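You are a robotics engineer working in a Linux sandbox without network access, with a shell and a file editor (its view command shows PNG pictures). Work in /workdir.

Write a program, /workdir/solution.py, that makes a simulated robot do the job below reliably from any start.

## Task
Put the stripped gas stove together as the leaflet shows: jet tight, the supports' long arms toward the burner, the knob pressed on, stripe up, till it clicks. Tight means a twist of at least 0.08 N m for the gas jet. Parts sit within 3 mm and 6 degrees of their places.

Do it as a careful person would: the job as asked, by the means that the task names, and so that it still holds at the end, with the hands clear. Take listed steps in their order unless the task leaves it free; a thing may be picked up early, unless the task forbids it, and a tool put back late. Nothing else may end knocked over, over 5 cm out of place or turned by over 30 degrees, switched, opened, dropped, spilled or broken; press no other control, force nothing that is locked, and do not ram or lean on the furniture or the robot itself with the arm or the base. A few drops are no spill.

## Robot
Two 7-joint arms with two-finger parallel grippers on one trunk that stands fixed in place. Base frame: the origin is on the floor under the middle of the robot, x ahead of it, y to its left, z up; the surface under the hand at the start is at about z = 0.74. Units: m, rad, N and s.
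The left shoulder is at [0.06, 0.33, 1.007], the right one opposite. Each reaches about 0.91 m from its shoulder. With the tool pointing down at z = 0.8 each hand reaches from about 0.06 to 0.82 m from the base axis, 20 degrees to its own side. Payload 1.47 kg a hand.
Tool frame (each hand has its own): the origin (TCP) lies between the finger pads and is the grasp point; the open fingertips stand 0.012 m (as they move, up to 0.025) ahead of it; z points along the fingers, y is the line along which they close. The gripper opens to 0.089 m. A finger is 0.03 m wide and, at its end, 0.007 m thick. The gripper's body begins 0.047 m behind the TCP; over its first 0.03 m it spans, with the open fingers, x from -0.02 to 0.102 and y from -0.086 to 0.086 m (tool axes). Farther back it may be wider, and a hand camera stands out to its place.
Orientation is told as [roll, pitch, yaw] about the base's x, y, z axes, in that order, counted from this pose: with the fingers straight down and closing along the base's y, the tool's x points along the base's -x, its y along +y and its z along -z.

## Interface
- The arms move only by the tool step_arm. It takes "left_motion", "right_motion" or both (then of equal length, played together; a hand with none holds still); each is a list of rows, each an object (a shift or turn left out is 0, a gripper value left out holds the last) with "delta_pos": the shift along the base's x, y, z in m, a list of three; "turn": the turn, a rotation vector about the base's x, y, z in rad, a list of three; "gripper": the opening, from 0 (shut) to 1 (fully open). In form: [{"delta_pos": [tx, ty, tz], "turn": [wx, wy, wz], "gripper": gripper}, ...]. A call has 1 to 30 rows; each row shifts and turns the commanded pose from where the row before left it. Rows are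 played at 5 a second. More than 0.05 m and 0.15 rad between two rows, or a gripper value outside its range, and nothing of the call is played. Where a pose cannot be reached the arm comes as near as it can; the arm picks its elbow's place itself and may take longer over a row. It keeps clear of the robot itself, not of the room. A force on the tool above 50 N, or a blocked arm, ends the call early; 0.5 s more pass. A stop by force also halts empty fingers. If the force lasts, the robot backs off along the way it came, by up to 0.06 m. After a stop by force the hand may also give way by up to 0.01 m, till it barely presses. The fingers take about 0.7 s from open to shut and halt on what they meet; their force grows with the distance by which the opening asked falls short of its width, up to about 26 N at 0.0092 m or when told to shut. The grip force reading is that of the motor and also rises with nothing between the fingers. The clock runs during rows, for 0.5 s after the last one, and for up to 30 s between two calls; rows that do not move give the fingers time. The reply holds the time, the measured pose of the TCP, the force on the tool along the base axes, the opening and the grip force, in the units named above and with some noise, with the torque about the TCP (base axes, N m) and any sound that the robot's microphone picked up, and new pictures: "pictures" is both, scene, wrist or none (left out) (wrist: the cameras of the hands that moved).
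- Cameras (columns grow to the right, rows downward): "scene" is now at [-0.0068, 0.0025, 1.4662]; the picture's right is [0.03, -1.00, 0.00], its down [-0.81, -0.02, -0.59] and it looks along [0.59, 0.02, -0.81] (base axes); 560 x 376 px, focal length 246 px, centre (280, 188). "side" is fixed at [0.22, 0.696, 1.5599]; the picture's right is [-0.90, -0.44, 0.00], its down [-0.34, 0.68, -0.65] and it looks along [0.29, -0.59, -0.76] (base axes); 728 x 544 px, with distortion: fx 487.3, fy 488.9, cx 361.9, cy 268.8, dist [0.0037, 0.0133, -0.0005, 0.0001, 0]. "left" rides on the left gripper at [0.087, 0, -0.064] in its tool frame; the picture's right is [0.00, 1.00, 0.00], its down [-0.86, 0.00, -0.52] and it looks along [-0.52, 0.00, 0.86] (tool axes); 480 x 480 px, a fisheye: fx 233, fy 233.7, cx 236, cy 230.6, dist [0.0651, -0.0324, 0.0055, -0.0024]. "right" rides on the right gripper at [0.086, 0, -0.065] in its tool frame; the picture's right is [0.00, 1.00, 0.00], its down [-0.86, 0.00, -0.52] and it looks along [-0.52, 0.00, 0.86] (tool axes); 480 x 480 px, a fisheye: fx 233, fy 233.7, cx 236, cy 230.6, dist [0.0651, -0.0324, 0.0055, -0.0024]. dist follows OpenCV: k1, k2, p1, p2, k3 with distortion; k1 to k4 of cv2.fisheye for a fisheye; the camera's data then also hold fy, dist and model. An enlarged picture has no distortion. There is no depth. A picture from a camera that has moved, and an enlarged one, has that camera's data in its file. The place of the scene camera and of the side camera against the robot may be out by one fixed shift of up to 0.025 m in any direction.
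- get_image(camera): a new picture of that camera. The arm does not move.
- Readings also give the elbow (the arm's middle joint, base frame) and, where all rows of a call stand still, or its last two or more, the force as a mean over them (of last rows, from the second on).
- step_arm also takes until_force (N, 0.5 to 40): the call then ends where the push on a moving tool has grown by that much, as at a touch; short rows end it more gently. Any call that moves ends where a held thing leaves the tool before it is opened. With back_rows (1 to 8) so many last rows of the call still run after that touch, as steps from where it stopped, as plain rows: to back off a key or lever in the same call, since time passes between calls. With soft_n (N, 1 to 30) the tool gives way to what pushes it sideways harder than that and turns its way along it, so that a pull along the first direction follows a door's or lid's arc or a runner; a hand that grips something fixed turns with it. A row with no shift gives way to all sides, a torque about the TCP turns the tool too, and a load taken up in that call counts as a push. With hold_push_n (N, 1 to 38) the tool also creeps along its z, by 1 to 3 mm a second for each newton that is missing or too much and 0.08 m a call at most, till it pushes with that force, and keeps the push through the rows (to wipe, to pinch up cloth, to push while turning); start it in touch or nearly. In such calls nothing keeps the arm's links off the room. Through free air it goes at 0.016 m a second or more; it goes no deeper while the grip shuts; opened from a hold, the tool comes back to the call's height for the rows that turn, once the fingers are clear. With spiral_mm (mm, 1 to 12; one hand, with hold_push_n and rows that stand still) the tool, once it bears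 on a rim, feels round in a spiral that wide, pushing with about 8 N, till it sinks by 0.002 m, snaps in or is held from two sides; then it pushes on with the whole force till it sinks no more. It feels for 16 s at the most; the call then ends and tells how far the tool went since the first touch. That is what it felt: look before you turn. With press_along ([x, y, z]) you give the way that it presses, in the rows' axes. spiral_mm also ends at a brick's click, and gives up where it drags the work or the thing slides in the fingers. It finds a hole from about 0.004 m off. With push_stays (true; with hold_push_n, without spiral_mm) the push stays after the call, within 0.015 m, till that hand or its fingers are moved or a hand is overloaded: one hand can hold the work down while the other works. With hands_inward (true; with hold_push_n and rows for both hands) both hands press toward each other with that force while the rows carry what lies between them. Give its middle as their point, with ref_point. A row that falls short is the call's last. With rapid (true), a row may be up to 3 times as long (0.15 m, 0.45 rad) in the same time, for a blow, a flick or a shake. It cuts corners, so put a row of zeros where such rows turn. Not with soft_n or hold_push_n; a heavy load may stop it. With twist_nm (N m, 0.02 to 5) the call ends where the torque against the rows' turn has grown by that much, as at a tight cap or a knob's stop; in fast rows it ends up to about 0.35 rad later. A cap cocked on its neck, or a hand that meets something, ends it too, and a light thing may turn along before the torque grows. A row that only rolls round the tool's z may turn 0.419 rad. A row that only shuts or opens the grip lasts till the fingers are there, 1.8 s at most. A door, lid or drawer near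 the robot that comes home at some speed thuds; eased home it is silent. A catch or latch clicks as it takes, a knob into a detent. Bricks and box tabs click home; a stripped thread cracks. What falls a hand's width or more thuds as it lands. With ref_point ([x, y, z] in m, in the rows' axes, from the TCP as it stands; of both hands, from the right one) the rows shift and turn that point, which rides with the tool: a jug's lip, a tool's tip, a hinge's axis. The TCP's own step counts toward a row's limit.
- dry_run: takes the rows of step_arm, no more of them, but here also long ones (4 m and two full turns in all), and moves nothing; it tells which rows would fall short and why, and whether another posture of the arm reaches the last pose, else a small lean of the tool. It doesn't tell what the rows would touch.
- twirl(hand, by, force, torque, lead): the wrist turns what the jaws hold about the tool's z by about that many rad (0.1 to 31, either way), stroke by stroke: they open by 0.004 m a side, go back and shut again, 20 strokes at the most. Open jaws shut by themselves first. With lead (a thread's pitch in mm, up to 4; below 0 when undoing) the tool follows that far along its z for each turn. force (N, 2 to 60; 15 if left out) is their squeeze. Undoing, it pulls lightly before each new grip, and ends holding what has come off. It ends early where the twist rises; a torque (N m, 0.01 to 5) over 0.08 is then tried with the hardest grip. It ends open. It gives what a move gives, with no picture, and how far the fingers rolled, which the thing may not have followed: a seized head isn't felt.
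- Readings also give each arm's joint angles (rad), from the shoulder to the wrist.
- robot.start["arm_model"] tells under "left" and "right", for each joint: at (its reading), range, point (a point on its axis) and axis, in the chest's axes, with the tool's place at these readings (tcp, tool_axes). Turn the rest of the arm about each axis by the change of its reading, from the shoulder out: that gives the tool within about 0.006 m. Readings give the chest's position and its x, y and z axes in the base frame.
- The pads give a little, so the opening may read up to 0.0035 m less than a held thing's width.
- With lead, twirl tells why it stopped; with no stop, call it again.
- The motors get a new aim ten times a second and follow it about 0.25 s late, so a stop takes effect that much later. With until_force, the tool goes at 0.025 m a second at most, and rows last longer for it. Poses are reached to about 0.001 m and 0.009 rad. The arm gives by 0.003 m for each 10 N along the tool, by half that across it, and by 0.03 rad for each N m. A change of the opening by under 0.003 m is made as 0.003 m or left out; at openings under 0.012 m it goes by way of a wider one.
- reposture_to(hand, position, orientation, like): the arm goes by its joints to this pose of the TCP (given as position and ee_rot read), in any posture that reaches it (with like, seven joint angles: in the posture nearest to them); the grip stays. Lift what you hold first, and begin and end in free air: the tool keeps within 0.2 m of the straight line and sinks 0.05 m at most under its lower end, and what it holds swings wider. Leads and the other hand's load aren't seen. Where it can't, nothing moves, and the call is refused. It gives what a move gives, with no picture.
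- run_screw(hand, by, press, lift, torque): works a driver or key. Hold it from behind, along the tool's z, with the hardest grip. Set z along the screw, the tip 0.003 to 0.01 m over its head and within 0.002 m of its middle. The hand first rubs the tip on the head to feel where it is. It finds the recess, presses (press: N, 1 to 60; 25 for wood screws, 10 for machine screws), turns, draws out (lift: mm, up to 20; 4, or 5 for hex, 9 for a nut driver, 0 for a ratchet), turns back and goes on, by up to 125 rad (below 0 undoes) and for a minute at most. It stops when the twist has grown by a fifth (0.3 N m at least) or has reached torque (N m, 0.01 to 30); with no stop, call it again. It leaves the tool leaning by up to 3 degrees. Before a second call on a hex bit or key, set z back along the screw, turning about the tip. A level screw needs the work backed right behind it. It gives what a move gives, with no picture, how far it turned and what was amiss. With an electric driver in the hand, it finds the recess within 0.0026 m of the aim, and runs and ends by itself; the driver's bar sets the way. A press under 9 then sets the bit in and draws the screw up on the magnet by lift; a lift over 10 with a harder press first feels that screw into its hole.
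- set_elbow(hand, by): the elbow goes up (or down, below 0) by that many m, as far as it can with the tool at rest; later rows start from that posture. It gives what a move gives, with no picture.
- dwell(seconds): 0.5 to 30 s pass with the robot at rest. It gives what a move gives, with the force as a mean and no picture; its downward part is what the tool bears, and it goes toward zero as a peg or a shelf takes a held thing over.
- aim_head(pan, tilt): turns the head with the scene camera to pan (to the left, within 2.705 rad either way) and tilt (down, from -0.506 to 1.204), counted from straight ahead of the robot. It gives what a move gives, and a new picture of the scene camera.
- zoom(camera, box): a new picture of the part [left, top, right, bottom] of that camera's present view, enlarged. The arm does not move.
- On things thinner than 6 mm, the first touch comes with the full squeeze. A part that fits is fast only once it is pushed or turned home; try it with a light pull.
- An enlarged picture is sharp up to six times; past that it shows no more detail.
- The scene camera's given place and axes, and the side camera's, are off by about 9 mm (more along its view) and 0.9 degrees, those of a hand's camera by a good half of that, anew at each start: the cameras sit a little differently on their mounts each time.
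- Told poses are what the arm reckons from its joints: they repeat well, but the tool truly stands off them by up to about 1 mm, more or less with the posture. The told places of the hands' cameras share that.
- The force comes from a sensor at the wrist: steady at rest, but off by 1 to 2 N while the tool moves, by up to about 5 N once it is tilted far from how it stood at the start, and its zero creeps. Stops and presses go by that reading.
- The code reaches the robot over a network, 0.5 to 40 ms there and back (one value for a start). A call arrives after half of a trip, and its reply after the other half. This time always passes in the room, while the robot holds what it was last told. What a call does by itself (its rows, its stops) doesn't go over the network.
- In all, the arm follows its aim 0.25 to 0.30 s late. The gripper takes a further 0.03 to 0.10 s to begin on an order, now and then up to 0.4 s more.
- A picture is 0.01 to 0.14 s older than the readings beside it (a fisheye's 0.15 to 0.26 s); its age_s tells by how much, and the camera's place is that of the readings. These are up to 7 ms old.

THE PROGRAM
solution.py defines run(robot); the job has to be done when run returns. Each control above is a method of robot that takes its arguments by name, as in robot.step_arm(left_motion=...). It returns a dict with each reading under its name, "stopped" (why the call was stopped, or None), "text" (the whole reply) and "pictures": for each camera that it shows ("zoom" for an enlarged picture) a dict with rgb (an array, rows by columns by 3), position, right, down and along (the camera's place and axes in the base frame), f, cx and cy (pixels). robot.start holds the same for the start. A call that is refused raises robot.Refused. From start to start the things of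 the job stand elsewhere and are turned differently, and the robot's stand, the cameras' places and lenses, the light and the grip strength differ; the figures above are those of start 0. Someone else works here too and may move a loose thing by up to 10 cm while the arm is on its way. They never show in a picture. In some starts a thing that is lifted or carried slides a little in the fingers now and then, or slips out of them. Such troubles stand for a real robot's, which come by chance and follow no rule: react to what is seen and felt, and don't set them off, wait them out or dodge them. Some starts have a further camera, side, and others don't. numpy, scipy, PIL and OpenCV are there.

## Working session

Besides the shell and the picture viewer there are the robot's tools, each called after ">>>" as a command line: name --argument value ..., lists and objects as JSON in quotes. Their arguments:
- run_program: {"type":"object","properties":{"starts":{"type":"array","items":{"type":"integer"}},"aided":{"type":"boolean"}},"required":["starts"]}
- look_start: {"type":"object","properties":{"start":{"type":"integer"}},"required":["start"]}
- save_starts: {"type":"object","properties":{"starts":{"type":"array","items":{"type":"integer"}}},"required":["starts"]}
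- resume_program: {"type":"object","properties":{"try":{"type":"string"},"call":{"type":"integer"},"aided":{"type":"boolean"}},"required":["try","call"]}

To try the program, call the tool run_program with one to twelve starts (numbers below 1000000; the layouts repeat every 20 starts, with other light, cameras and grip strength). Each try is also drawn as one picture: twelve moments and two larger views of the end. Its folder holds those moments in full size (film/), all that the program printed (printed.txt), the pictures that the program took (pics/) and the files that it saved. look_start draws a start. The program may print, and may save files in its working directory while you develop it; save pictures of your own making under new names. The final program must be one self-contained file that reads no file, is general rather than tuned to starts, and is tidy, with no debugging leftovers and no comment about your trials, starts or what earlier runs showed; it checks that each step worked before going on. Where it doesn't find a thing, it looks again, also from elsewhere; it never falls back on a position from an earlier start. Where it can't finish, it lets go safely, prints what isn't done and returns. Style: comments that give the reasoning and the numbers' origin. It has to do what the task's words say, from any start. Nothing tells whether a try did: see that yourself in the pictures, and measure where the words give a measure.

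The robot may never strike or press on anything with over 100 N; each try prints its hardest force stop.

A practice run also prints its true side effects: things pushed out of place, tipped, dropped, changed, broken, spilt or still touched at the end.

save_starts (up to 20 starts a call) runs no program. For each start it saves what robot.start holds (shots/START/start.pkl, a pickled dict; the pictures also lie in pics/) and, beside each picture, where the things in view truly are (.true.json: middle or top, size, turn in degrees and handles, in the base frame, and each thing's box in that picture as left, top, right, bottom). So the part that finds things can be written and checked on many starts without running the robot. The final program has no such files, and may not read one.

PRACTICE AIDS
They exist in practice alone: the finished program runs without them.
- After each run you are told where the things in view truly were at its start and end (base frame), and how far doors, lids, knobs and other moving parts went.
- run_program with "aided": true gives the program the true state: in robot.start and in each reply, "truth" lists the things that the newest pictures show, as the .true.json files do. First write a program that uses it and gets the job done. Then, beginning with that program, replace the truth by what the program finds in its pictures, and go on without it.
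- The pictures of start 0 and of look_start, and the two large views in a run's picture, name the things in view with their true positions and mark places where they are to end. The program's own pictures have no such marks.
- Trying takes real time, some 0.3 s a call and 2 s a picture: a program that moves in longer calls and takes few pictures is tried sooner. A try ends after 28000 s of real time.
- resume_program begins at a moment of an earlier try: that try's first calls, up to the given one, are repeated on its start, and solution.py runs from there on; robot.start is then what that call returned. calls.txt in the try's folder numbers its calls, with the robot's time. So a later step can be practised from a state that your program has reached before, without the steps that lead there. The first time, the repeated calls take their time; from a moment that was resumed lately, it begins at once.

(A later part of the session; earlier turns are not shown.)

```bash
cd /workdir; cat src/e_hands.py
```

```text
# ---------------------------------------------------------------------------
# Ways to hold the parts.
# ---------------------------------------------------------------------------

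class Hold:
    """A way to take an upright part from above. In mm, in the part's frame: its width between
    the fingers, the point between their tips, the play on each side of it as they come down,
    and the floor under them. Yaws and the greatest lean are in degrees."""

    def __init__(self, width, tips, play=6, floor=-99, yaws=range(0, 360, 15), lean=30, cost=0, axes=np.eye(4)):
        self.width, self.opening = width * MM, min(OPEN, (width + 2 * play) * MM)
        self.tips, self.floor, self.cost, self.axes = np.array(tips) * MM, floor * MM, cost, axes
        self.yaws = np.radians(yaws)
        self.tilts = np.radians([t for t in (0, 10, -10, 20, -20, 30, -30) if abs(t) <= lean])

    def grasp(self, yaw, tilt):
        """The tool's pose in the part's frame. A tilt lowers one corner of the 31 mm wide fingers."""
        lift = max(0, self.floor + 15.5 * MM * abs(math.sin(tilt)) - self.tips[2])
        return self.axes @ flat(*self.tips + Z * lift, yaw) @ turn(Y * tilt) @ DOWN @ shift(z=-tip_lead(self.width))


class Pinch(Hold):
    """A way to pick up a part that has fallen over: from whichever side is now uppermost.
    It may also go for a point that lies short by so many mm of the one given: a disc's edge."""

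    def __init__(self, width, tips, short=0, **options):
        super().__init__(width, tips, play=4, **options)
        self.short = short * MM

    def grasps(self, pose, floor):
        """With the part at that pose: costs and grasps that reach up to 12 mm past the point, as the floor allows."""
        for yaw, tilt, aside in itertools.product(self.yaws, np.arange(24) * math.tau / 24, (0, -1, 1)):
            grasp = self.grasp(yaw, tilt) @ shift(12 * MM * aside, 0, -self.short)
            x, y, z, height = (pose @ grasp @ shift(z=tip_lead(self.width)))[2]
            if z < -0.75:
                lowest = height - 15.5 * MM * abs(x) - (self.opening / 2 + 7.7 * MM) * abs(y)
                depth = min(12 * MM, (lowest - floor - 0.3 * MM) / -z)
                if depth > 0.7 * MM:
                    yield self.cost + 8 * MM / depth + 2 * abs(aside) + 8 * (1 + z), grasp @ shift(z=depth)


# The hand can only lean about the line along which it closes, so long parts have a second
# hold, end to end, for when the arm has to lean the other way to reach them. The jet's
# second hold leaves room for the other hand's fingers.
HOLDS = {
    JET: [Hold(16, (0, 0, 3), lean=0), Hold(16, (0, 0, 9), lean=0, cost=9)],  # upright, to be screwed on
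    IGNITER: [Hold(12, (0, 0, 30), play=7)],
    PAN: [Hold(51.2, (0, 0, 4), floor=4, lean=20)],  # by its collar
    CUP: [Hold(56, (0, 0, 38))],
    CROWN: [Hold(58, (0, 0, 6.5), floor=2)],
    CAP: [Hold(59, (0, 0, 6.5), floor=2)],
    SUPPORT: [Hold(3.8, (0, 0, 28), play=7, floor=20, yaws=(0, 180)),
              Hold(77.7, (-7, 0, 38), play=3.5, yaws=(90, 270), cost=6)],
    COVER: [Hold(13.7, (0, 0, 12.5), play=7, floor=12, yaws=(90, 270)),  # by its handle
            Hold(55.6, (0, 0, 12.5), floor=12, yaws=(0, 180), cost=3)],
    KNOB: [Hold(9.2, (0, -35, -7), play=5, yaws=(90, 270), lean=0)],  # by its bar, 1.5 mm clear of its body
}
PINCHES = {
    JET: [Pinch(16, (0, 0, 3))],
    IGNITER: [Pinch(12, (0, 0, 10))],
    CUP: [Pinch(28, (0, 0, 15)), Pinch(11.2, (0, 45.3, 0), 26, yaws=(0, 180), cost=4, axes=FACE_FRONT)],
    CROWN: [Pinch(58, (0, 0, 11)), Pinch(16, (0, 8, 0), 23, yaws=(0, 180), cost=4, axes=FACE_FRONT)],
    CAP: [Pinch(59, (0, 0, 10))],
    SUPPORT: [Pinch(25.6, (0, 0, 8), yaws=(90, 270)), Pinch(77.7, (-7, 0, 46), yaws=(90, 270), cost=2),
              Pinch(48.6, (0, 24.3, 0), yaws=(0, 180), cost=1, axes=FACE_FRONT)]
    + [Pinch(3.8, tips, yaws=(0, 180)) for tips in ((0, 0, 6), (-39, 0, 46), (27, 0, 46))],
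    KNOB: [Pinch(39.8, (0, 0, 8), axes=FACE_FRONT), Pinch(9.2, (0, -23, -6), yaws=(90, 270))],
}

# A plan holds a part with a grasp, and turns it by way about its own axis at the seat.
Plan = collections.namedtuple("Plan", "cost arm hold grasp way")


def backed(tool, by=70 * MM):
    """The tool drawn back along its fingers; from 70 mm the camera has the part in the middle of its view."""
    return tool @ shift(z=-by)


class Seat:
    """A part's place: its pose in the frame of a host, and a mark that shows where the host is.
    Along its way out, in mm: it first meets anything at entry and stops by itself at short.
    A part that has slid down in the fingers seems to stop early; up to sure it may be let go."""

    def __init__(self, host, local, entry, sure=15, short=0, out=Z, mark=None):
        self.host, self.local, self.out, self.mark = host, local, out, mark or host
        self.entry, self.sure, self.short = entry * MM, sure * MM, short * MM

    def pose(self, out=0.0):
        return self.host.pose @ self.local @ frame(origin=self.out * out)

    def hover(self):
        return self.pose(self.entry + 22 * MM)

    def inward(self):
        return -self.pose()[:3, :3] @ self.out

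    def missing(self, pose):
        """How far a part at that pose still has to go in."""
        return (self.pose(self.short)[:3, 3] - pose[:3, 3]) @ self.inward()


class Planner(Bench):
    def puts(self, arm, thing, seat):
        """The plans with which this arm reaches the seat."""
        plans, blocks = [], self.blocks(thing)
        for hold in HOLDS[thing.kind]:
            balls, count = hand_balls(hold.opening), len(hold.yaws)
            step = count // (thing.kind.ways or count)
            for tilt in hold.tilts:
                grasps = [hold.grasp(yaw, tilt) for yaw in hold.yaws]
                tools = [stop @ grasp for stop in (seat.pose(), seat.hover()) for grasp in grasps]
                costs = arm.costs(tools + [backed(tool) for tool in tools[:count]], balls, blocks).reshape(3, -1).sum(0)
                for i, grasp in enumerate(grasps):
                    # A part that is the same when turned round may go in whichever way is handiest.
                    k = i % step + step * costs[i % step::step].argmin()
                    way = turn(Z * (hold.yaws[k] - hold.yaws[i]))
                    plans.append(Plan(hold.cost + (tilt / 0.2) ** 2 + costs[k], arm, hold, grasp, way))
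        return [plan for plan in plans if plan.cost < np.inf]

    def pinches(self, arm, thing):
        """The pinches with which the closing fingers meet no other bit of the part first."""
        plans, floor = [], apply(thing.pose, thing.kind.balls[:, :3])[:, 2].min()
        for pinch in PINCHES.get(thing.kind, []):
            balls = hand_balls(pinch.width + 4 * MM)
            for cost, grasp in pinch.grasps(thing.pose, floor):
                if clearance(carried([grasp], balls), thing.kind.blocks).min() > MM:
                    plans.append(Plan(cost, arm, pinch, grasp, None))
        return plans

    def takes(self, plans, thing, pose):
        """Those of the plans that can take the part at that pose, the handiest first."""
        priced = []
        for (arm, hold), group in itertools.groupby(plans, key=lambda plan: (plan.arm, plan.hold)):
            group = list(group)
            tools = [pose @ plan.grasp for plan in group]
            stops = tools + [backed(tool) for tool in tools] + [moved(tool, Z * 0.05) for tool in tools]
            costs = arm.costs(stops, hand_balls(hold.opening), self.blocks(thing)).reshape(3, -1).sum(0)
            for plan, tool, cost in zip(group, tools, costs):
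                failures = sum(strides(tool, failed) < 4 and gap(tool, failed)[0] < 0.02 for failed in thing.failed)
                priced.append(plan._replace(cost=plan.cost + cost + 15 * failures))
        return sorted((plan for plan in priced if plan.cost < np.inf), key=lambda plan: plan.cost)

    def plan(self, thing, pose, seat):
        """The handiest way for one hand to bring the thing from that pose to the seat."""
        plans = self.takes([plan for arm in self.arms.values() for plan in self.puts(arm, thing, seat)], thing, pose)
        return plans[0] if plans else Plan(np.inf, None, None, None, None)

    def way_to(self, seat, things, spare_seats):
        """The thing that is handiest to bring to the seat, and the seats it goes through: where
        no one hold reaches both ends, it is set down in a spare seat and taken anew."""
        options = [(self.plan(thing, thing.pose, seat).cost, thing, [seat]) for thing in things]
        for spare in spare_seats if min(option[0] for option in options) > 8 else ():
            onward = 8 + self.plan(things[0], spare.pose(), seat).cost
            options += [(onward + self.plan(thing, thing.pose, spare).cost, thing, [spare, seat]) for thing in things]
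        return min(options, key=lambda option: option[0])[1:]

    def relay(self, thing, seat):
        """For a part that has fallen over: a plan to pick it up, a pose at which to hold it
        out, and a plan for the other hand to take it there the right way up. None if there is none."""
        pairs = []
        for giver in self.arms.values():
            seconds = self.puts(self.other(giver), thing, seat)
            clouds = [carried([plan.grasp, backed(plan.grasp, 0.03)], hand_balls(plan.hold.opening)).reshape(-1, 4)
                      for plan in seconds]
            found = 0
            for first in self.takes(self.pinches(giver, thing), thing, thing.pose) if seconds else ():
                blocks = hand_blocks(first.grasp, first.hold.opening) + hand_blocks(first.grasp, first.hold.width)
                rooms = [clearance(cloud[None], blocks).min() for cloud in clouds]
                costs = [plan.cost + 30 * MM / room if room > 1.5 * MM else np.inf for plan, room in zip(seconds, rooms)]
                if min(costs) < np.inf:
                    pairs.append((first.cost + min(costs), first, seconds[np.argmin(costs)]))
                    found += 1
                    if found == 6:
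                        break
        best = (np.inf, None)
        for cost, first, second in sorted(pairs, key=lambda pair: pair[0]):
            if cost + 12 < best[0]:
                more, meeting = self.meeting(thing, first, second)
                best = min(best, (cost + more, (first, meeting, second)), key=lambda entry: entry[0])
        return best[1]

    def meeting(self, thing, first, second):
        """The cost and the pose of the best place to pass the part: low, near to where it
        lies, with each hand coming from its own side."""
        left, right = sorted((first, second), key=lambda plan: plan.arm.side)
        across = facing(right.grasp[:3, 2] - left.grasp[:3, 2], thing.kind.shape.middle)
        poses = []
        for yaw, roll, spin in itertools.product((0, -0.6, 0.6), (0, -0.5, 0.5), np.arange(12) * math.tau / 12):
            attitude = turn(Z * yaw) @ turn(X * (roll - math.pi / 2)) @ turn(Z * spin) @ inverse(across)
            if all(z < 0.2 and x > -0.3 for x, _, z, _ in ((attitude @ plan.grasp)[:, 2] for plan in (left, right))):
                poses += [shift(x, y, TABLE + z) @ attitude
                          for x in (0.38, 0.52) for y in (-0.25, -0.12, 0, 0.15, 0.3) for z in (0.07, 0.12, 0.19)]
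        poses = np.array(poses).reshape(-1, 4, 4)
        costs = 30 * (poses[:, 2, 3] - TABLE) + 10 * np.linalg.norm(poses[:, :2, 3] - thing.pose[:2, 3], axis=1)
        for plan, back in itertools.product((first, second), (0, 70 * MM)):
            balls = np.vstack([hand_balls(plan.hold.opening), carried([inverse(plan.grasp)], thing.kind.balls)[0]])
            open_ = costs < np.inf
            if open_.any():
                costs[open_] += plan.arm.costs(poses[open_] @ backed(plan.grasp, back), balls, self.blocks(thing))
        return (costs.min(), poses[costs.argmin()]) if len(poses) else (np.inf, None)


# ---------------------------------------------------------------------------
# Taking a part and setting it in its place.
# ---------------------------------------------------------------------------

# Where to try a part that stops early, in mm. The second try lands on the rim for certain
# and so tells how low the part hangs; the later steps are under the width of the chamfers.
FEEL_AROUND = np.array([(0, 0), (0, 7), (0, 0)] + [point[:2] for point in circle(1.3, 0, 4) + circle(2.6, 0, 8)])


class Hands(Planner):
    def sight(self, arm, seat, tool):
        """Measure where the seat is, from about that pose of the tool."""
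        self.travel(arm, self.vantage(arm, tool, seat.mark))
        if not self.measure(arm, seat.mark, 8 * MM):
            raise Lost(f"the {seat.mark.name} has moved")

    def take(self, thing, plan):
        """Take the part from where it stands or lies, or from the other hand."""
        arm, hold, grasp, giver = plan.arm, plan.hold, plan.grasp, self.other(plan.arm)
        thing.failed.append(thing.pose @ grasp)
        arm.grip(hold.opening)
        views = self.stereo(arm, thing, thing.pose, backed(thing.pose @ grasp))
        pose, share = match(thing.kind, thing.pose, views, 12 * MM if giver.load else 8 * MM, thing.standing)
        if share < FOUND:
            raise Lost(f"the {thing.name} has moved")
        thing.pose = pose
        arm.move(backed(pose @ grasp, 40 * MM))
        if arm.press(pose @ grasp, 6, 4 * MM) and gap(arm.pose, pose @ grasp)[0] > 2.5 * MM:
            raise Lost(f"the fingers met something on their way to the {thing.name}")
        arm.settle()
        if thing.standing:
            thing.home = pose
            if refine(thing.kind.shape, pose, self.pictures(arm, thing, pose, 4 * MM), STANDING)[1] < 0.8 * FOUND:
                raise Lost(f"the {thing.name} has moved")
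        arm.grip(0)
        arm.rest()
        if not -4 * MM < arm.opening - hold.width < 2 * MM:  # the pads give by up to 3.5 mm
            raise Lost(f"the fingers didn't close on the {thing.name}")
        # The fingers have centred it and, unless it is round there, squared it up.
        pose = inverse(arm.pose) @ pose
        pose[1, 3] = inverse(grasp)[1, 3]
        if len(hold.yaws) == 2:
            pose = turn(turn_between(pose, inverse(grasp)) * [1, 0, 1]) @ pose
        arm.load = Load(thing, hold, pose, arm.opening)
        if giver.load:
            self.let_go(giver)
        elif arm.press(moved(arm.aim, Z * 30 * MM), 15, 4 * MM):  # the heaviest part weighs under 5 N
            self.let_go(arm)
            raise Lost(f"the {thing.name} is caught")
        thing.pose, thing.fitted, thing.failed = None, False, []

    def pass_over(self, thing, first, meeting, second):
        self.take(thing, first)
        self.travel(first.arm, meeting @ first.grasp)
        thing.pose, thing.standing = first.arm.pose @ first.arm.load.pose, False
        self.take(thing, second)

    def pick_up(self, thing):
        """Take a part in whatever way it can be taken, if there is one."""
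        plans = self.takes([plan for arm in self.arms.values() for plan in self.pinches(arm, thing)], thing, thing.pose)
        if plans:
            self.take(thing, plans[0])

    def see_load(self, arm):
        """Correct how low the held part hangs, from a picture of it."""
        shape, pose = arm.load.thing.kind.shape, arm.pose @ arm.load.pose
        views = [arm.look(apply(pose, shape.middle), shape.radius + 12 * MM, arm.cover(arm.pose))]
        slid = search(shape, [pose], views, 14 * MM, 1.5 * MM, [Z])
        slid, share = refine(shape, slid, views, [0.2 * MM, 0.2 * MM, 3 * MM, 0.01, 0.01, 0.002])
        if share > FOUND and gap(slid, pose)[0] > MM:
            arm.load.pose = inverse(arm.pose) @ slid

    def put(self, arm, seat, way):
        """Bring the held part into its seat. Where it stops early, feel for the way in."""
        self.travel(arm, seat.hover() @ way @ inverse(arm.load.pose))
        across = np.array([X, np.cross(seat.out, X)]) * MM
        arm.load.out, highest = -seat.inward(), 0.0
        for offset in FEEL_AROUND:
            if not seat.out[2]:  # on a level way in, a part that has slid down would miss
                self.see_load(arm)
            tool = frame(origin=offset @ across) @ way @ inverse(arm.load.pose)
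            arm.move(seat.hover() @ tool)
            arm.settle()
            for force in (4, 7):  # the firmer push lets a chamfer lead it in
                if not arm.press(seat.pose(-5 * MM) @ tool, force):
                    raise Lost(f"the {arm.load.thing.name} met no seat")
                missing = seat.missing(arm.pose @ arm.load.pose)
                if missing < 2.2 * MM:
                    return
            if missing < max(seat.sure, highest - 0.6 * (seat.entry - seat.short)):
                return
            highest = max(highest, missing)
            arm.move(seat.hover() @ tool)
        raise Lost(f"the {arm.load.thing.name} doesn't go in")

    def let_go(self, arm):
        opening = arm.load.hold.opening
        arm.unload()
        arm.grip(opening)
        arm.move(backed(arm.aim))
        arm.settle()

    def set_down(self, arm):
        """Put the held part back where it stood, or else on a free spot; leave it where it is if it is fast."""
        load, balls = arm.load, arm.balls()
        if not arm.press(moved(arm.aim, load.out * 30 * MM), 8, 2 * MM):
            hang = arm.pose[2, 3] - apply(arm.pose, balls[:, :3])[:, 2].min()
            spots = [frame(arm.aim[:3, :3], (x, y, TABLE + hang)) for x in np.arange(0.38, 0.7, 0.05) for y in np.arange(-0.25, 0.5, 0.05)]
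            costs = [20 + 10 * gap(spot, arm.aim)[0] for spot in spots]
            if load.thing.home is not None:
                spots, costs = spots + [load.thing.home @ inverse(load.pose)], costs + [0]
            spots = [moved(spot, Z * 30 * MM) for spot in spots]
            self.travel(arm, spots[(costs + arm.costs(spots, balls, self.around(arm))).argmin()])
            arm.press(moved(arm.aim, -Z * 40 * MM), 4)
        self.let_go(arm)

    def check(self, arm, thing, seat, way):
        """See that the part sits at its place, within the 3 mm and 6 degrees allowed less what the camera may err."""
        def sits():
            place = seat.pose() @ way
            angle = angle_between(pose[:3, 2], Z) if thing.kind.ways == 0 else gap(pose, place)[1]
            return share > FOUND and gap(pose @ middle, place @ middle)[0] < 2.2 * MM and angle < 0.08

        middle = frame(origin=thing.kind.shape.middle)
        views = self.stereo(arm, thing, thing.pose, arm.aim)
        level, _ = match(thing.kind, seat.pose() @ way, views, 4 * MM)
        pose, share = refine(thing.kind.shape, level, views, [5 * MM, 5 * MM, 2 * MM, 0.03, 0.03, 0.1])
        if not sits():
            self.sight(arm, seat, arm.aim)  # the stove may have been nudged along with it
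        if not sits():
            raise Lost(f"the {thing.name} doesn't sit in its place")
        thing.pose, thing.fitted, thing.standing = level, True, True
```

```bash
cd /workdir; cat src/f_job.py; cat dev/h2.py dev/h.py dev/j2.py dev/inj.py
```

```text
# ---------------------------------------------------------------------------
# The job, in the leaflet's order.
# ---------------------------------------------------------------------------

class Job(Hands):
    def __init__(self, robot):
        super().__init__(robot)
        self.robot = robot
        # Big things first: their bulk then keeps smaller ones from being seen in them.
        self.stove, _, self.pan, self.cover, self.rack, self.knob, self.crown, self.cup, self.cap, self.igniter, self.jet = (
            self.add(name, kind) for name, kind in (
                ("stove", STOVE), ("leaflet", LEAFLET), ("drip pan", PAN), ("cover", COVER), ("rack", RACK), ("knob", KNOB),
                ("crown", CROWN), ("cup", CUP), ("cap", CAP), ("igniter", IGNITER), ("jet", JET)))
        self.supports = []

    def steps(self):
        stove = self.stove
        return [
            ("finding the parts", self.look_around),
            # The jet rests on the thread's start about 4 mm up, and the knob on its catch 1.5 mm out.
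            ("jet", lambda: self.bring(self.jet, Seat(stove, shift(z=30 * MM), 9, sure=0, short=3.8), self.screw)),
            ("igniter", lambda: self.bring(self.igniter, Seat(stove, shift(41 * MM, 0, 22 * MM), 19))),
            ("drip pan", lambda: self.bring(self.pan, Seat(stove, shift(z=53 * MM), 34))),
            ("cup", lambda: self.bring(self.cup, Seat(self.pan, shift(z=-23 * MM), 39))),
            ("crown", lambda: self.bring(self.crown, Seat(self.cup, shift(z=44.5 * MM), 7))),
            ("cap", lambda: self.bring(self.cap, Seat(self.crown, shift(z=10 * MM), 6))),
            ("supports", self.fit_supports),
            ("cover", lambda: self.bring(self.cover, Seat(stove, shift(153.2 * MM, 0, 70 * MM), 8, mark=self.pan))),
            ("knob", lambda: self.bring(self.knob, Seat(stove, shift(146.8 * MM, -133.5 * MM, 41.3 * MM), 10, sure=0,
                                                        short=1.5, out=-Y, mark=self.cover), self.click))]

    def look_around(self):
        self.wake()
        self.survey()
        for thing in (self.stove, self.rack):
            if thing.pose is None:
                raise Stuck(f"the {thing.name} isn't to be found")
        self.stove.fitted = True
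        arm = self.stand_over(self.rack.pose[0, 3] - 0.15, self.rack.pose[1, 3])
        for slot in RACK_SLOTS:  # which way round each support stands in it
            support, pose = Thing("support", SUPPORT), self.rack.pose @ slot
            pose, share = match(SUPPORT, pose, self.pictures(arm, support, pose, 15 * MM), 15 * MM, guises=2)
            support.pose = pose if share > FOUND else None
            self.supports.append(support)
        self.things += self.supports
        for thing in self.things:
            if thing.pose is None and thing.kind is not LEAFLET:
                self.find(thing)

    def see_stove(self):
        """Look whether the stove still stands where it did, and else where it has been pushed."""
        top = self.pan if self.pan.fitted else self.stove
        arm = self.stand_over(top.pose[0, 3] - 0.1, top.pose[1, 3])
        if not (self.measure(arm, top, 8 * MM) or self.measure(arm, top, 0.11)):
            raise Stuck("the stove isn't to be found")

    def attempt(self, thing, seat, finish=None):
        """Bring the part to its seat and see that it sits there; else look where it is now."""
        try:
            plan = self.plan(thing, thing.pose, seat)
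            relay = self.relay(thing, seat) if plan.cost > (1000 if thing.standing else 30) else None
            if not (plan.arm or relay):
                self.pick_up(thing)  # it is then set down in the open
                raise Lost(f"no hand can bring the {thing.name} from there to its place")
            _, arm, _, grasp, way = relay[-1] if relay else plan
            # With the hand turned as it will be at the seat, the camera's small errors there
            # and at the part cancel; and the part needn't be carried about for a look.
            self.sight(arm, seat, seat.hover() @ way @ grasp)
            if relay:
                self.pass_over(thing, *relay)
            else:
                self.take(thing, plan)
            self.put(arm, seat, way)
            if finish:
                finish(arm, seat)  # this tries the part by touch
            self.let_go(arm)
            if not finish:
                self.check(arm, thing, seat, way)
            thing.fitted = True
            return True
        except Lost as trouble:
            print(f"Looking again: {trouble}.")
            self.clear_hands()
            self.see_stove()
            self.find(thing)
            return False

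    def bring(self, thing, seat, finish=None):
        if not any(self.attempt(thing, seat, finish) for _ in range(8)):
            raise Stuck(f"the {thing.name} got lost again and again")

    def fit_supports(self):
        """The slot farthest from the rack comes first, while the nearer ones are free as stepping
        stones. A support that has fallen comes before those that it may lie against."""
        seats = sorted((Seat(self.pan, slot, 13, sure=9) for slot in SLOTS),
                       key=lambda seat: gap(seat.pose(), self.rack.pose)[0])
        for _ in range(16):
            fallen = [support for support in self.supports if not support.standing]
            support, stops = self.way_to(seats[-1], fallen or self.supports, seats[:-1])
            if all(self.attempt(support, stop) for stop in stops):
                self.supports.remove(support)
                seats.pop()
            if not seats:
                return
        raise Stuck(f"{len(seats)} of them are missing")

    def screw(self, arm, seat):
        """Run the jet down its thread (some 4 turns of 1 mm) and tighten it."""
        hold = arm.load.hold
        arm.load.width = 0.0  # the fingers open between strokes
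        arm.grip(hold.opening)
        # 0.13 N m is well over the 0.08 asked for, and about what the pads hold before they slip.
        for torque in [0.13] * 6 + [0.1] * 2:
            # The strokes wander by a millimetre or two, so the open fingers are set back on the stud's axis.
            centred = seat.pose(2 * MM) @ HOLDS[JET][0].grasp(0, 0)
            arm.move(centred @ turn(-Z * wrap(yaw_of(arm.pose) - yaw_of(centred))))
            reply = arm.read(self.robot.twirl(hand=arm.side, by=8, force=20, torque=torque, lead=1.0))
            arm.aim = arm.pose
            if "torque asked for" in reply["text"]:
                return
        self.let_go(arm)
        raise Lost("the jet doesn't come tight")

    def steady(self, arm):
        """Press the stove down through its cover, in line with the knob: by itself it slides at about 11 N."""
        spots = [self.cover.pose[:3, 3] + self.stove.pose[:3, :3] @ (0, y * MM, 14 * MM) for y in (70, 100)]
        poses = [flat(*spot, yaw) @ turn(Y * tilt) @ DOWN @ shift(z=-tip_lead(0) - 15.5 * MM * abs(math.tan(tilt)))
                 for spot in spots for yaw in np.arange(24) * math.tau / 24 for tilt in (0, 0.2, -0.2, 0.4, -0.4)]
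        costs = arm.costs(poses, hand_balls(0), self.around(arm)) + [(angle_between(pose[:3, 2], -Z) / 0.2) ** 2 for pose in poses]
        if costs.min() == np.inf:
            raise Stuck("no hand reaches the stove to steady it")
        arm.grip(0)
        self.travel(arm, poses[costs.argmin()])
        if not arm.press(moved(arm.aim, -Z * 12 * MM), 4):
            raise Lost("the cover wasn't felt")
        any(arm.lean(-30 * Z) < 4 for _ in range(8))

    def click(self, arm, seat):
        """Push the knob straight on till it clicks (at about 17 N), then try it with a light pull."""
        helper = self.other(arm)
        self.steady(helper)
        arm.heard.clear()
        for push in (10, 14, 18, 22, 25, 28, 30, 30, 30):
            arm.lean(push * seat.inward())
            if arm.heard:
                break
        clicked, home = bool(arm.heard), arm.pose
        any(arm.lean(-4 * seat.inward()) < 2 or gap(arm.pose, home)[0] > 3 * MM for _ in range(8))
        fast = gap(arm.pose, home)[0] < 3 * MM
        any(arm.lean(np.zeros(3)) < 2 for _ in range(4))
        helper.read(arm.reply)
        any(helper.lean(np.zeros(3)) < 4 for _ in range(6))
        helper.move(backed(helper.aim))
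        if not (clicked and fast):
            raise Lost("the knob didn't click home")

    def clear_hands(self):
        """Draw the hands back from the work, an empty one first, and set down what they hold."""
        for arm in sorted(self.arms.values(), key=lambda arm: arm.load is not None):
            try:
                arm.rest()
                arm.aim = arm.pose
                if arm.load:
                    self.set_down(arm)
            except Lost as trouble:
                if arm.load:
                    raise
                print(f"On the way back {trouble}.")
            if arm.room(arm.joints[None], arm.balls(), self.around(arm)).min() < 30 * MM:
                arm.grip(min(OPEN, arm.opening + 12 * MM))
                arm.move(backed(arm.aim))

    def leave(self):
        self.clear_hands()
        for arm in self.arms.values():
            self.park(arm)


def run(robot):
    job = Job(robot)
    steps = job.steps()
    try:
        while steps:
            steps[0][1]()
            steps.pop(0)
        print("The stove is together.")
    except (Stuck, robot.Refused) as trouble:
        print(f"Stopped: {trouble}. Not done: {', '.join(name for name, _ in steps)}.")
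    try:
        job.leave()
    except (Stuck, robot.Refused) as trouble:
        print(f"The hands aren't parked: {trouble}.")
# ---- dev: wraps the real job
_run=run
# ---- dev harness: logs, overlays
import pickle,json,time,traceback
np.set_printoptions(suppress=True,linewidth=220,precision=2)
LOG=open('log.txt','w',buffering=1); CNT=[0]; ST={'t':0,'truth':[],'calls':0}
def log(*a): print('[%d %.0f]'%(ST['calls'],ST['t']),*a,file=LOG)
def ps(p): return '(%.1f %.1f %.1f | %.1f %.1f %.1f)'%(*(p[:3,3]*1e3),*np.degrees(Rotation.from_matrix(p[:3,:3]).as_rotvec()))
def kname(shape): return [k for k,v in globals().items() if isinstance(v,Kind) and v.shape is shape][0] if shape is not FINGERS else 'FINGERS'
class Spy:
    def __init__(s,r): s.r=r; s.start=r.start; s.Refused=r.Refused
    def __getattr__(s,n):
        f=getattr(s.r,n)
        def g(**k):
            r=f(**k); ST['calls']+=1; ST['t']=r.get('time',ST['t'])
            if r.get('truth'): ST['truth']=r['truth']
            if n in('zoom','get_image'): return r
            known=[l for l in r['text'].split('\n') if l and not l.startswith(('left','right','time','chest','head'))]
            if r['stopped'] or known or n in('twirl','reposture_to'): log(n,{a:b for a,b in k.items() if a in('until_force','hold_push_n','by','spiral_mm','hand')},'|',' / '.join(known)[:400])
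            return r
        return g
_refine=refine
def refine(shape,pose,views,spread,*a,**k):
    p,sh=_refine(shape,pose,views,spread,*a,**k); n=kname(shape)
    if QUIET[0]: return p,sh
    if n=='FINGERS': log('mount share %.2f'%sh); return p,sh
    CNT[0]+=1; tag='%03d_%s'%(CNT[0],n)
    tr=[t for t in ST['truth'] if TN.get(t['name'])==n]; ts=''
    if tr:
        t=min(tr,key=lambda t:np.linalg.norm(np.array(t['centre'])-p[:3,3])); ts='T %s y%s t%s z%s'%(t['centre'],t['yaw'],t['tilt'],t['foot_top_z'][0])
    log(' fit',tag,'%.2f'%sh,ps(p),'d',(p[:3,3]-pose[:3,3])*1e3,ts)
    for i,v in enumerate(views):
        im=v.rgb[...,::-1].copy(); e=placed(p,shape.outline(p,v.eye)); e=e[v.shows(e[:,:3])] if len(e) else e
        for q in v.project(e[:,:3]): cv2.circle(im,tuple(int(round(x*16)) for x in q),14,(0,255,0),-1,cv2.LINE_AA,4)
        cv2.imwrite('o_%s_%d.jpg'%(tag,i),im,[1,90])
    pickle.dump((n,pose,p,spread,a,k,[(cv2.imencode('.png',v.rgb)[1],v.camera,v.focal,v.centre+0.5,[(b.pose,b.half,b.corner) for b in v.cover],np.packbits(v.valid)) for v in views],tr),open('f_%s.pkl'%tag,'wb'))
    return p,sh
TN={'stripped gas stove':'STOVE','gas jet':'JET','spark igniter':'IGNITER','drip pan':'PAN','burner cup':'CUP','burner crown':'CROWN','burner cap':'CAP','pan support':'SUPPORT','support rack':'RACK','canister bay cover':'COVER','gas knob':'KNOB','leaflet':'LEAFLET'}
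def spy(cls,name,after=None):
    f=getattr(cls,name)
    def g(self,*a,**k):
        r=f(self,*a,**k); after(self,r,*a,**k); return r
    setattr(cls,name,g)
spy(Hands,'see_load',lambda s,r,a:log('  load',ps(a.load.pose)))
spy(Arm,'press',lambda a,r,g,*x,**k:log('  press',r,x,'short',(a.pose[:3,3]-g[:3,3])*1e3,'F',a.force,'M',a.moment))
spy(Arm,'grip',lambda a,r,o:log('  grip %.1f -> %.1f'%(o*1e3,a.opening*1e3),'F',a.force))
spy(Bench,'go',lambda s,r,a,g,**k:log('travel',a.side,a.pose[:3,3]*1e3,'q',a.joints,'err %.1f'%(gap(a.pose,g)[0]*1e3)))
def packviews(views): return [(cv2.imencode('.png',v.rgb)[1],v.camera,v.focal,v.centre+0.5,[(b.pose,b.half,b.corner) for b in v.cover],np.packbits(v.valid)) for v in views]
_recognise=globals().get('recognise')
QUIET=[False]
def recognise(thing,views,blocks,*a):
    n=kname(thing.kind.shape); CNT[0]+=1; tag='%03d_%s'%(CNT[0],n); t0=time.time()
    tr=[t for t in ST['truth'] if TN.get(t['name'])==n]
    pickle.dump((n,thing.pose,thing.pose,[(b.pose,b.half,b.corner) for b in blocks],a,{},packviews(views),tr),open('x_%s.pkl'%tag,'wb'))
    if _recognise is None: return 0,None
    QUIET[0]=True; sc,p=_recognise(thing,views,blocks,*a); QUIET[0]=False
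    log(' examine',tag,'%.2f'%sc,p is not None and ps(p),'%.0fs'%(time.time()-t0),[(t['centre'],t['tilt']) for t in tr])
    return sc,p
def run(robot):
    robot=Spy(robot)
    try: job(robot)
    except Exception: log(traceback.format_exc()); print(traceback.format_exc()[-300:])
def alltruth(robot,B):
    T={}
    for cam in('scene','left','right'):
        for t in robot.get_image(camera=cam).get('truth') or []: T[t['name'],tuple(t['centre'])]=t
    return list(T.values())
def tshort(t): return '%s%s y%s t%s z%s'%(t['name'],t['centre'],t['yaw'],t['tilt'],t['foot_top_z'])
_clear=Job.clear_hands
def clear(self):
    import sys
    e=sys.exc_info()[1]
    if e is not None: log('!!! TROUBLE',repr(e),[(a.side,a.pose[:3,3]*1e3,a.opening) for a in self.arms.values()])
    _clear(self)
    if e is not None:
        for t in alltruth(self.robot,self):
            if t['name'] in TN or 'board' in t['name'] or 'rest' in t['name']: log('     now',tshort(t))
Job.clear_hands=clear
_att=Job.attempt
def att(self,thing,seat,finish=None):
    log('=====',thing.name)
    pickle.dump((ST['calls'],[(t.name,t.pose,t.score,t.fitted,t in self.supports,t.standing) for t in self.things],{s:a.mount for s,a in self.arms.items()}),open('state_%03d.pkl'%ST['calls'],'wb'))
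    r=_att(self,thing,seat,finish)
    if r: log('  result',thing.name,ps(inverse(seat.pose())@thing.pose))
    return r
Job.attempt=att
spy(Hands,'put',lambda s,r,a,seat,way:log('  seated',a.load.thing.name,ps(inverse(seat.pose())@a.pose@a.load.pose)))
spy(Arm,'lean',lambda a,r,p:log('  lean',a.side,p,a.pose[:3,3]*1e3,'F',a.force-a.zero))
spy(Bench,'vantage',lambda s,r,a,g,t:log('  vantage',t.name,None if r is None else (r[:3,3]-g[:3,3])*1e3))
spy(Job,'look_around',lambda s,r:log('scores',{t.name:round(float(t.score),2) for t in s.things}))
spy(Job,'find',lambda s,r,t:log('found',t.name,t.pose is not None and ps(t.pose),t.score))
spy(Planner,'relay',lambda s,r,t,z:log('  relay',None if r is None else (r[0].arm.side,r[0].hold.width*1e3,round(r[0].cost,1),ps(r[0].grasp),'meet',ps(r[1]),r[2].hold.width*1e3,round(r[2].cost,1))))
def job(robot):
    pickle.dump(robot.start,open('start.pkl','wb'))
    _run(robot)
    for t in alltruth(robot,None):
        if t['name'] in TN: log('END',tshort(t))
# ---- dev: drop parts on the way (start numbers from 1000 on)
import os,re
START=int(re.search(r'start(\d+)',os.getcwd()).group(1)); RNG=np.random.default_rng(START)
PEND={}
if START>=1000:
    sets={1:['jet','cup','support','knob'],2:['igniter','crown','cap','support','cover'],3:['drip pan','support','support','support'],4:['cap','cover','knob'],5:['support']*4}
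    for n in sets[START//1000]: PEND[n]=PEND.get(n,0)+1
_play=Arm.play; _put=Hands.put; ARMED=[None]
def put(self,arm,seat,way):
    n=arm.load.thing.name
    if PEND.get(n) and not getattr(arm.load.thing,'dropped',0):
        ARMED[0]=RNG.choice([0,0,0,1]); PEND[n]-=1; arm.load.thing.dropped=1
    try: return _put(self,arm,seat,way)
    finally: ARMED[0]=None
Hands.put=put
def play(self,poses,opening=None,**o):
    if ARMED[0] is not None and self.load and not o:
        ARMED[0]-=1
        if ARMED[0]<0:
            ARMED[0]=None; cut=int(RNG.integers(1,len(poses)+1)); _play(self,poses[:cut])
            log('DROP',self.load.thing.name,ps(self.pose@self.load.pose))
            self.robot.step_arm(**{self.side+'_motion':[{'gripper':min(1,(self.opening+0.008)/OPEN)}]}); self.grip(0); self.rest()
            poses=poses[cut:]
    return _play(self,poses,opening,**o)
Arm.play=play

if START>=5000:
    _steps=Job.steps
    Job.steps=lambda self:[s for s in _steps(self) if s[0] not in('jet',)+(('cover','knob') if START<6000 else ())]
if START>=1000:
    _att2=Job.attempt
    def att2(self,thing,seat,finish=None):
        thing.n=getattr(thing,'n',0)+1
        if thing.n>4:
            log('GIVE UP',thing.name)
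            if thing.kind in(SUPPORT,JET,IGNITER,CAP): return True
            raise Stuck('gave up')
        return _att2(self,thing,seat,finish)
    Job.attempt=att2
```

```bash
cd /workdir; cat dev/t30.py dev/t25.py dev/tr.sh; for d in runs/0*; do n=$(grep -c "left the tool" $d/log.txt 2>/dev/null); [ "${n:-0}" -gt 0 ] && echo -n "$(basename $d):$n "; done; echo; ls runs | tail -30 | tr '\n' ' '
```

```text
"offline: recognise on saved examinations, with a verdict"
exec(open('/workdir/dev/t22.py').read().split('def one')[0])
def fixb(L):
    out=[]
    for b in L:
        if np.allclose(b.half[:2],[0.1675,0.131]): out+=[c.at(b.pose@shift(-0.0205,0,-b.half[2])) for c in STOVE.blocks[7:10]]
        else: out.append(b)
    return out
def one(f):
    d=loadfit(f); k=globals()[d['kind']]; t=Thing('t',k); t.pose=d['pose']; t0=time.time(); twins=d['a'][0] if d.get('a') else []
    blocks=mkblocks(d['spread'])
    if twins and isinstance(twins[0],np.ndarray): ign=[b.at(p) for p in twins for b in k.blocks]
    else: ign=[b for b in blocks if k is SUPPORT and any(np.allclose(b.half,c.half) for c in k.blocks)]
    if f.split('/')[1]<'030':
        blocks=fixb(blocks)
        for v in d['views']:
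            v.cover=fixb(v.cover); v.forget(v.cover[:9]+ign,2.2*k.shape.radius*v.focal/(v.eye[2]-TABLE-0.06))
    t.doubts=[]; DEBUG.clear(); sc,p=recognise(t,d['views'],blocks); s=''
    v=d['views'][0]; c=v.rays(v.size/2.); c=v.eye+c*(0.77-v.eye[2])/c[2]
    T=[u for u in d['truth'] if not any(b.distance(np.array(u['centre']))<0.004 for b in ign)]
    off=min([np.abs(u['centre']-c)[:2].max() for u in T]+[9])*1e3; verdict='-'
    if p is not None and d['truth']:
        m=apply(p,k.shape.middle); u=min(T or d['truth'],key=lambda u:np.linalg.norm(u['centre']-m)); ax=-p[:3,1] if k is KNOB else p[:3,2]
        tl=math.degrees(angle_between(ax,Z)); e=np.linalg.norm(m-u['centre'])*1e3
        ok=e<8 and abs(tl-u['tilt'])<12; verdict='ok' if ok else 'WRONG' if e<25 else 'GHOST'
        s='err %s tilt %.0f/%s'%(((m-u['centre'])*1e3).round(),tl,u['tilt'])
    alt=' '.join('%.2f/%.2f@%.0f'%(*e[:2],apart(k,e[2],p)*1e3) for e in sorted([e for e in sum(DEBUG,[]) if p is not None and (e[2] is p or apart(k,e[2],p)>0.004)],key=lambda e:-e[0])[:2])
    print(f[5:].replace('_start',':').replace('.pkl',''),'%.2f'%sc,verdict,'off %.0f'%off,s,'|',alt,'%.0fs'%(time.time()-t0),flush=True)
    pickle.dump((sc,p),open(f.replace('/x_','/r_'),'wb'))
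if __name__=='__main__':
    fs=[f for a in sys.argv[1:] for f in sorted(glob.glob(a))]
    with multiprocessing.get_context('fork').Pool(2) as P: P.map(one,fs,1)
"offline: planning from a saved state"
import sys
exec(open('/workdir/dev/t20.py').read().split("if __name__")[0])
def restore(d,n):
    r=Fake(); r.start=pickle.load(open(d+'/start.pkl','rb')); B=Job(r)
    for a in B.arms.values(): setq(a,parked(a.side))
    calls,T,M=pickle.load(open(d+'/state_%03d.pkl'%n,'rb'))
    for i,(name,pose,score,fitted,ins,standing) in enumerate(T):
        if i>=len(B.things): B.add(name,SUPPORT)
        t=B.things[i]; t.pose,t.score,t.fitted,t.standing=pose,score,fitted,standing
        if ins: B.supports.append(t)
    for s,a in B.arms.items(): a.mount=M[s]
    st=B.stove
    B.seats={'jet':Seat(st,shift(z=.030),9),'igniter':Seat(st,shift(.041,0,.022),19),'drip pan':Seat(st,shift(z=.053),34),'cup':Seat(st,shift(z=.030),39),'crown':Seat(st,shift(z=.0745),7),'cap':Seat(st,shift(z=.0845),6),
      'cover':Seat(st,shift(.1532,0,.070),8),'knob':Seat(st,shift(.1468,-.1335,.0413),10,out=-Y)}
    return B
def why(B,t,seat):
    for a in B.arms.values():
        P=B.pinches(a,t)
        if not P: print(a.side,'no pinches'); continue
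        tools=np.array([t.pose@p.grasp for p in P]); q,ok=a.chain.solve(tools); ok2=a.chain.solve([backed(x) for x in tools])[1]
        room=np.array([a.room(q[i:i+1],hand_balls(p.hold.opening),B.blocks(t)).min() for i,p in enumerate(P)])
        print(a.side,'pinches',len(P),'reached',ok.sum(),(ok&ok2).sum(),'free',(room>0.3*MM).sum(),'both',(ok&ok2&(room>0.3*MM)).sum(),'takes',len(B.takes(P,t,t.pose)),'puts',len(B.puts(a,t,seat)))
#!/bin/bash
# lines around the troubles
cut -c1-${W:-190} $1/log.txt | grep -v "travel\|reposture\|     now\|press False\|step_arm\|vantage\|twirl\|  lean" | grep -A${2:-14} "DROP\|TROUBLE"
021_start121:1 021_start123:1 022_start124:1 022_start125:1 022_start126:3 022_start128:2 029_start5005:1 029_start5008:2 029_start5009:4 
021_start120 021_start121 021_start122 021_start123 022_start124 022_start125 022_start126 022_start127 022_start128 022_start129 022_start140 022_start141 023_start140 024_start200 024_start203 024_start211 025_start200 026_start203 026_start211 027_start211 028_start1010 028_start12 028_start13 028_start2011 029_start1018 029_start5002 029_start5005 029_start5008 029_start5009 029_start5016 
```

```bash
cd /workdir; export OMP_NUM_THREADS=1; head -c 900 dev/t22.py; ls runs/029_start5009 | grep -v "^o_\|^f_\|^x_\|^r_\|^state" ; (python3 dev/t30.py 'runs/*/x_*.pkl' > view/all30.txt 2>&1 &) ; sleep 5; echo started
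```

```text
"offline: recognise on saved examinations"
import sys
exec(open('/workdir/dev/off.py').read())
for f in('c_arm','d_bench'): exec(open('/workdir/src/%s.py'%f).read())
def mkblocks(L):
    bl=[]
    for bp,h,co in L:
        b=Block((0,1),(0,1),(0,1)); b.pose,b.half,b.corner=bp,h,co; bl.append(b)
    return bl
def fix(bl):
    return bl
    out=[]
    for b in bl:
        h=np.round(b.half*1e3,1).tolist()
        if h==[167.5,131,12]: b.half=b.half-[0,0,0.002]; b.pose=moved(b.pose,-Z*0.002)
        if h==[35,78,4]: out+=[x.at(moved(b.pose,-Z*0.004)) for x in RACK.blocks]
        elif h!=[22,70,11]: out.append(b)
    return out
def one(f):
    d=loadfit(f)
    for v in d['views']: v.cover=fix(v.cover)
    pass; k=globals()[d['kind']]; t=Thing('t',k); t.pose=d['pose']; t0=time.time()
    DEBUG.clear(); sc,p=recognise(t,d['views'],fix(mkblocks(d['spread'])),d['a'][0] if d.get('a') else []); scalls.txt
film
film.png
log.txt
pics
printed.txt
solution.py
start.pkl
t_051_SUPPORT.pkl
t_067_SUPPORT.pkl
t_094_SUPPORT.pkl
started
```

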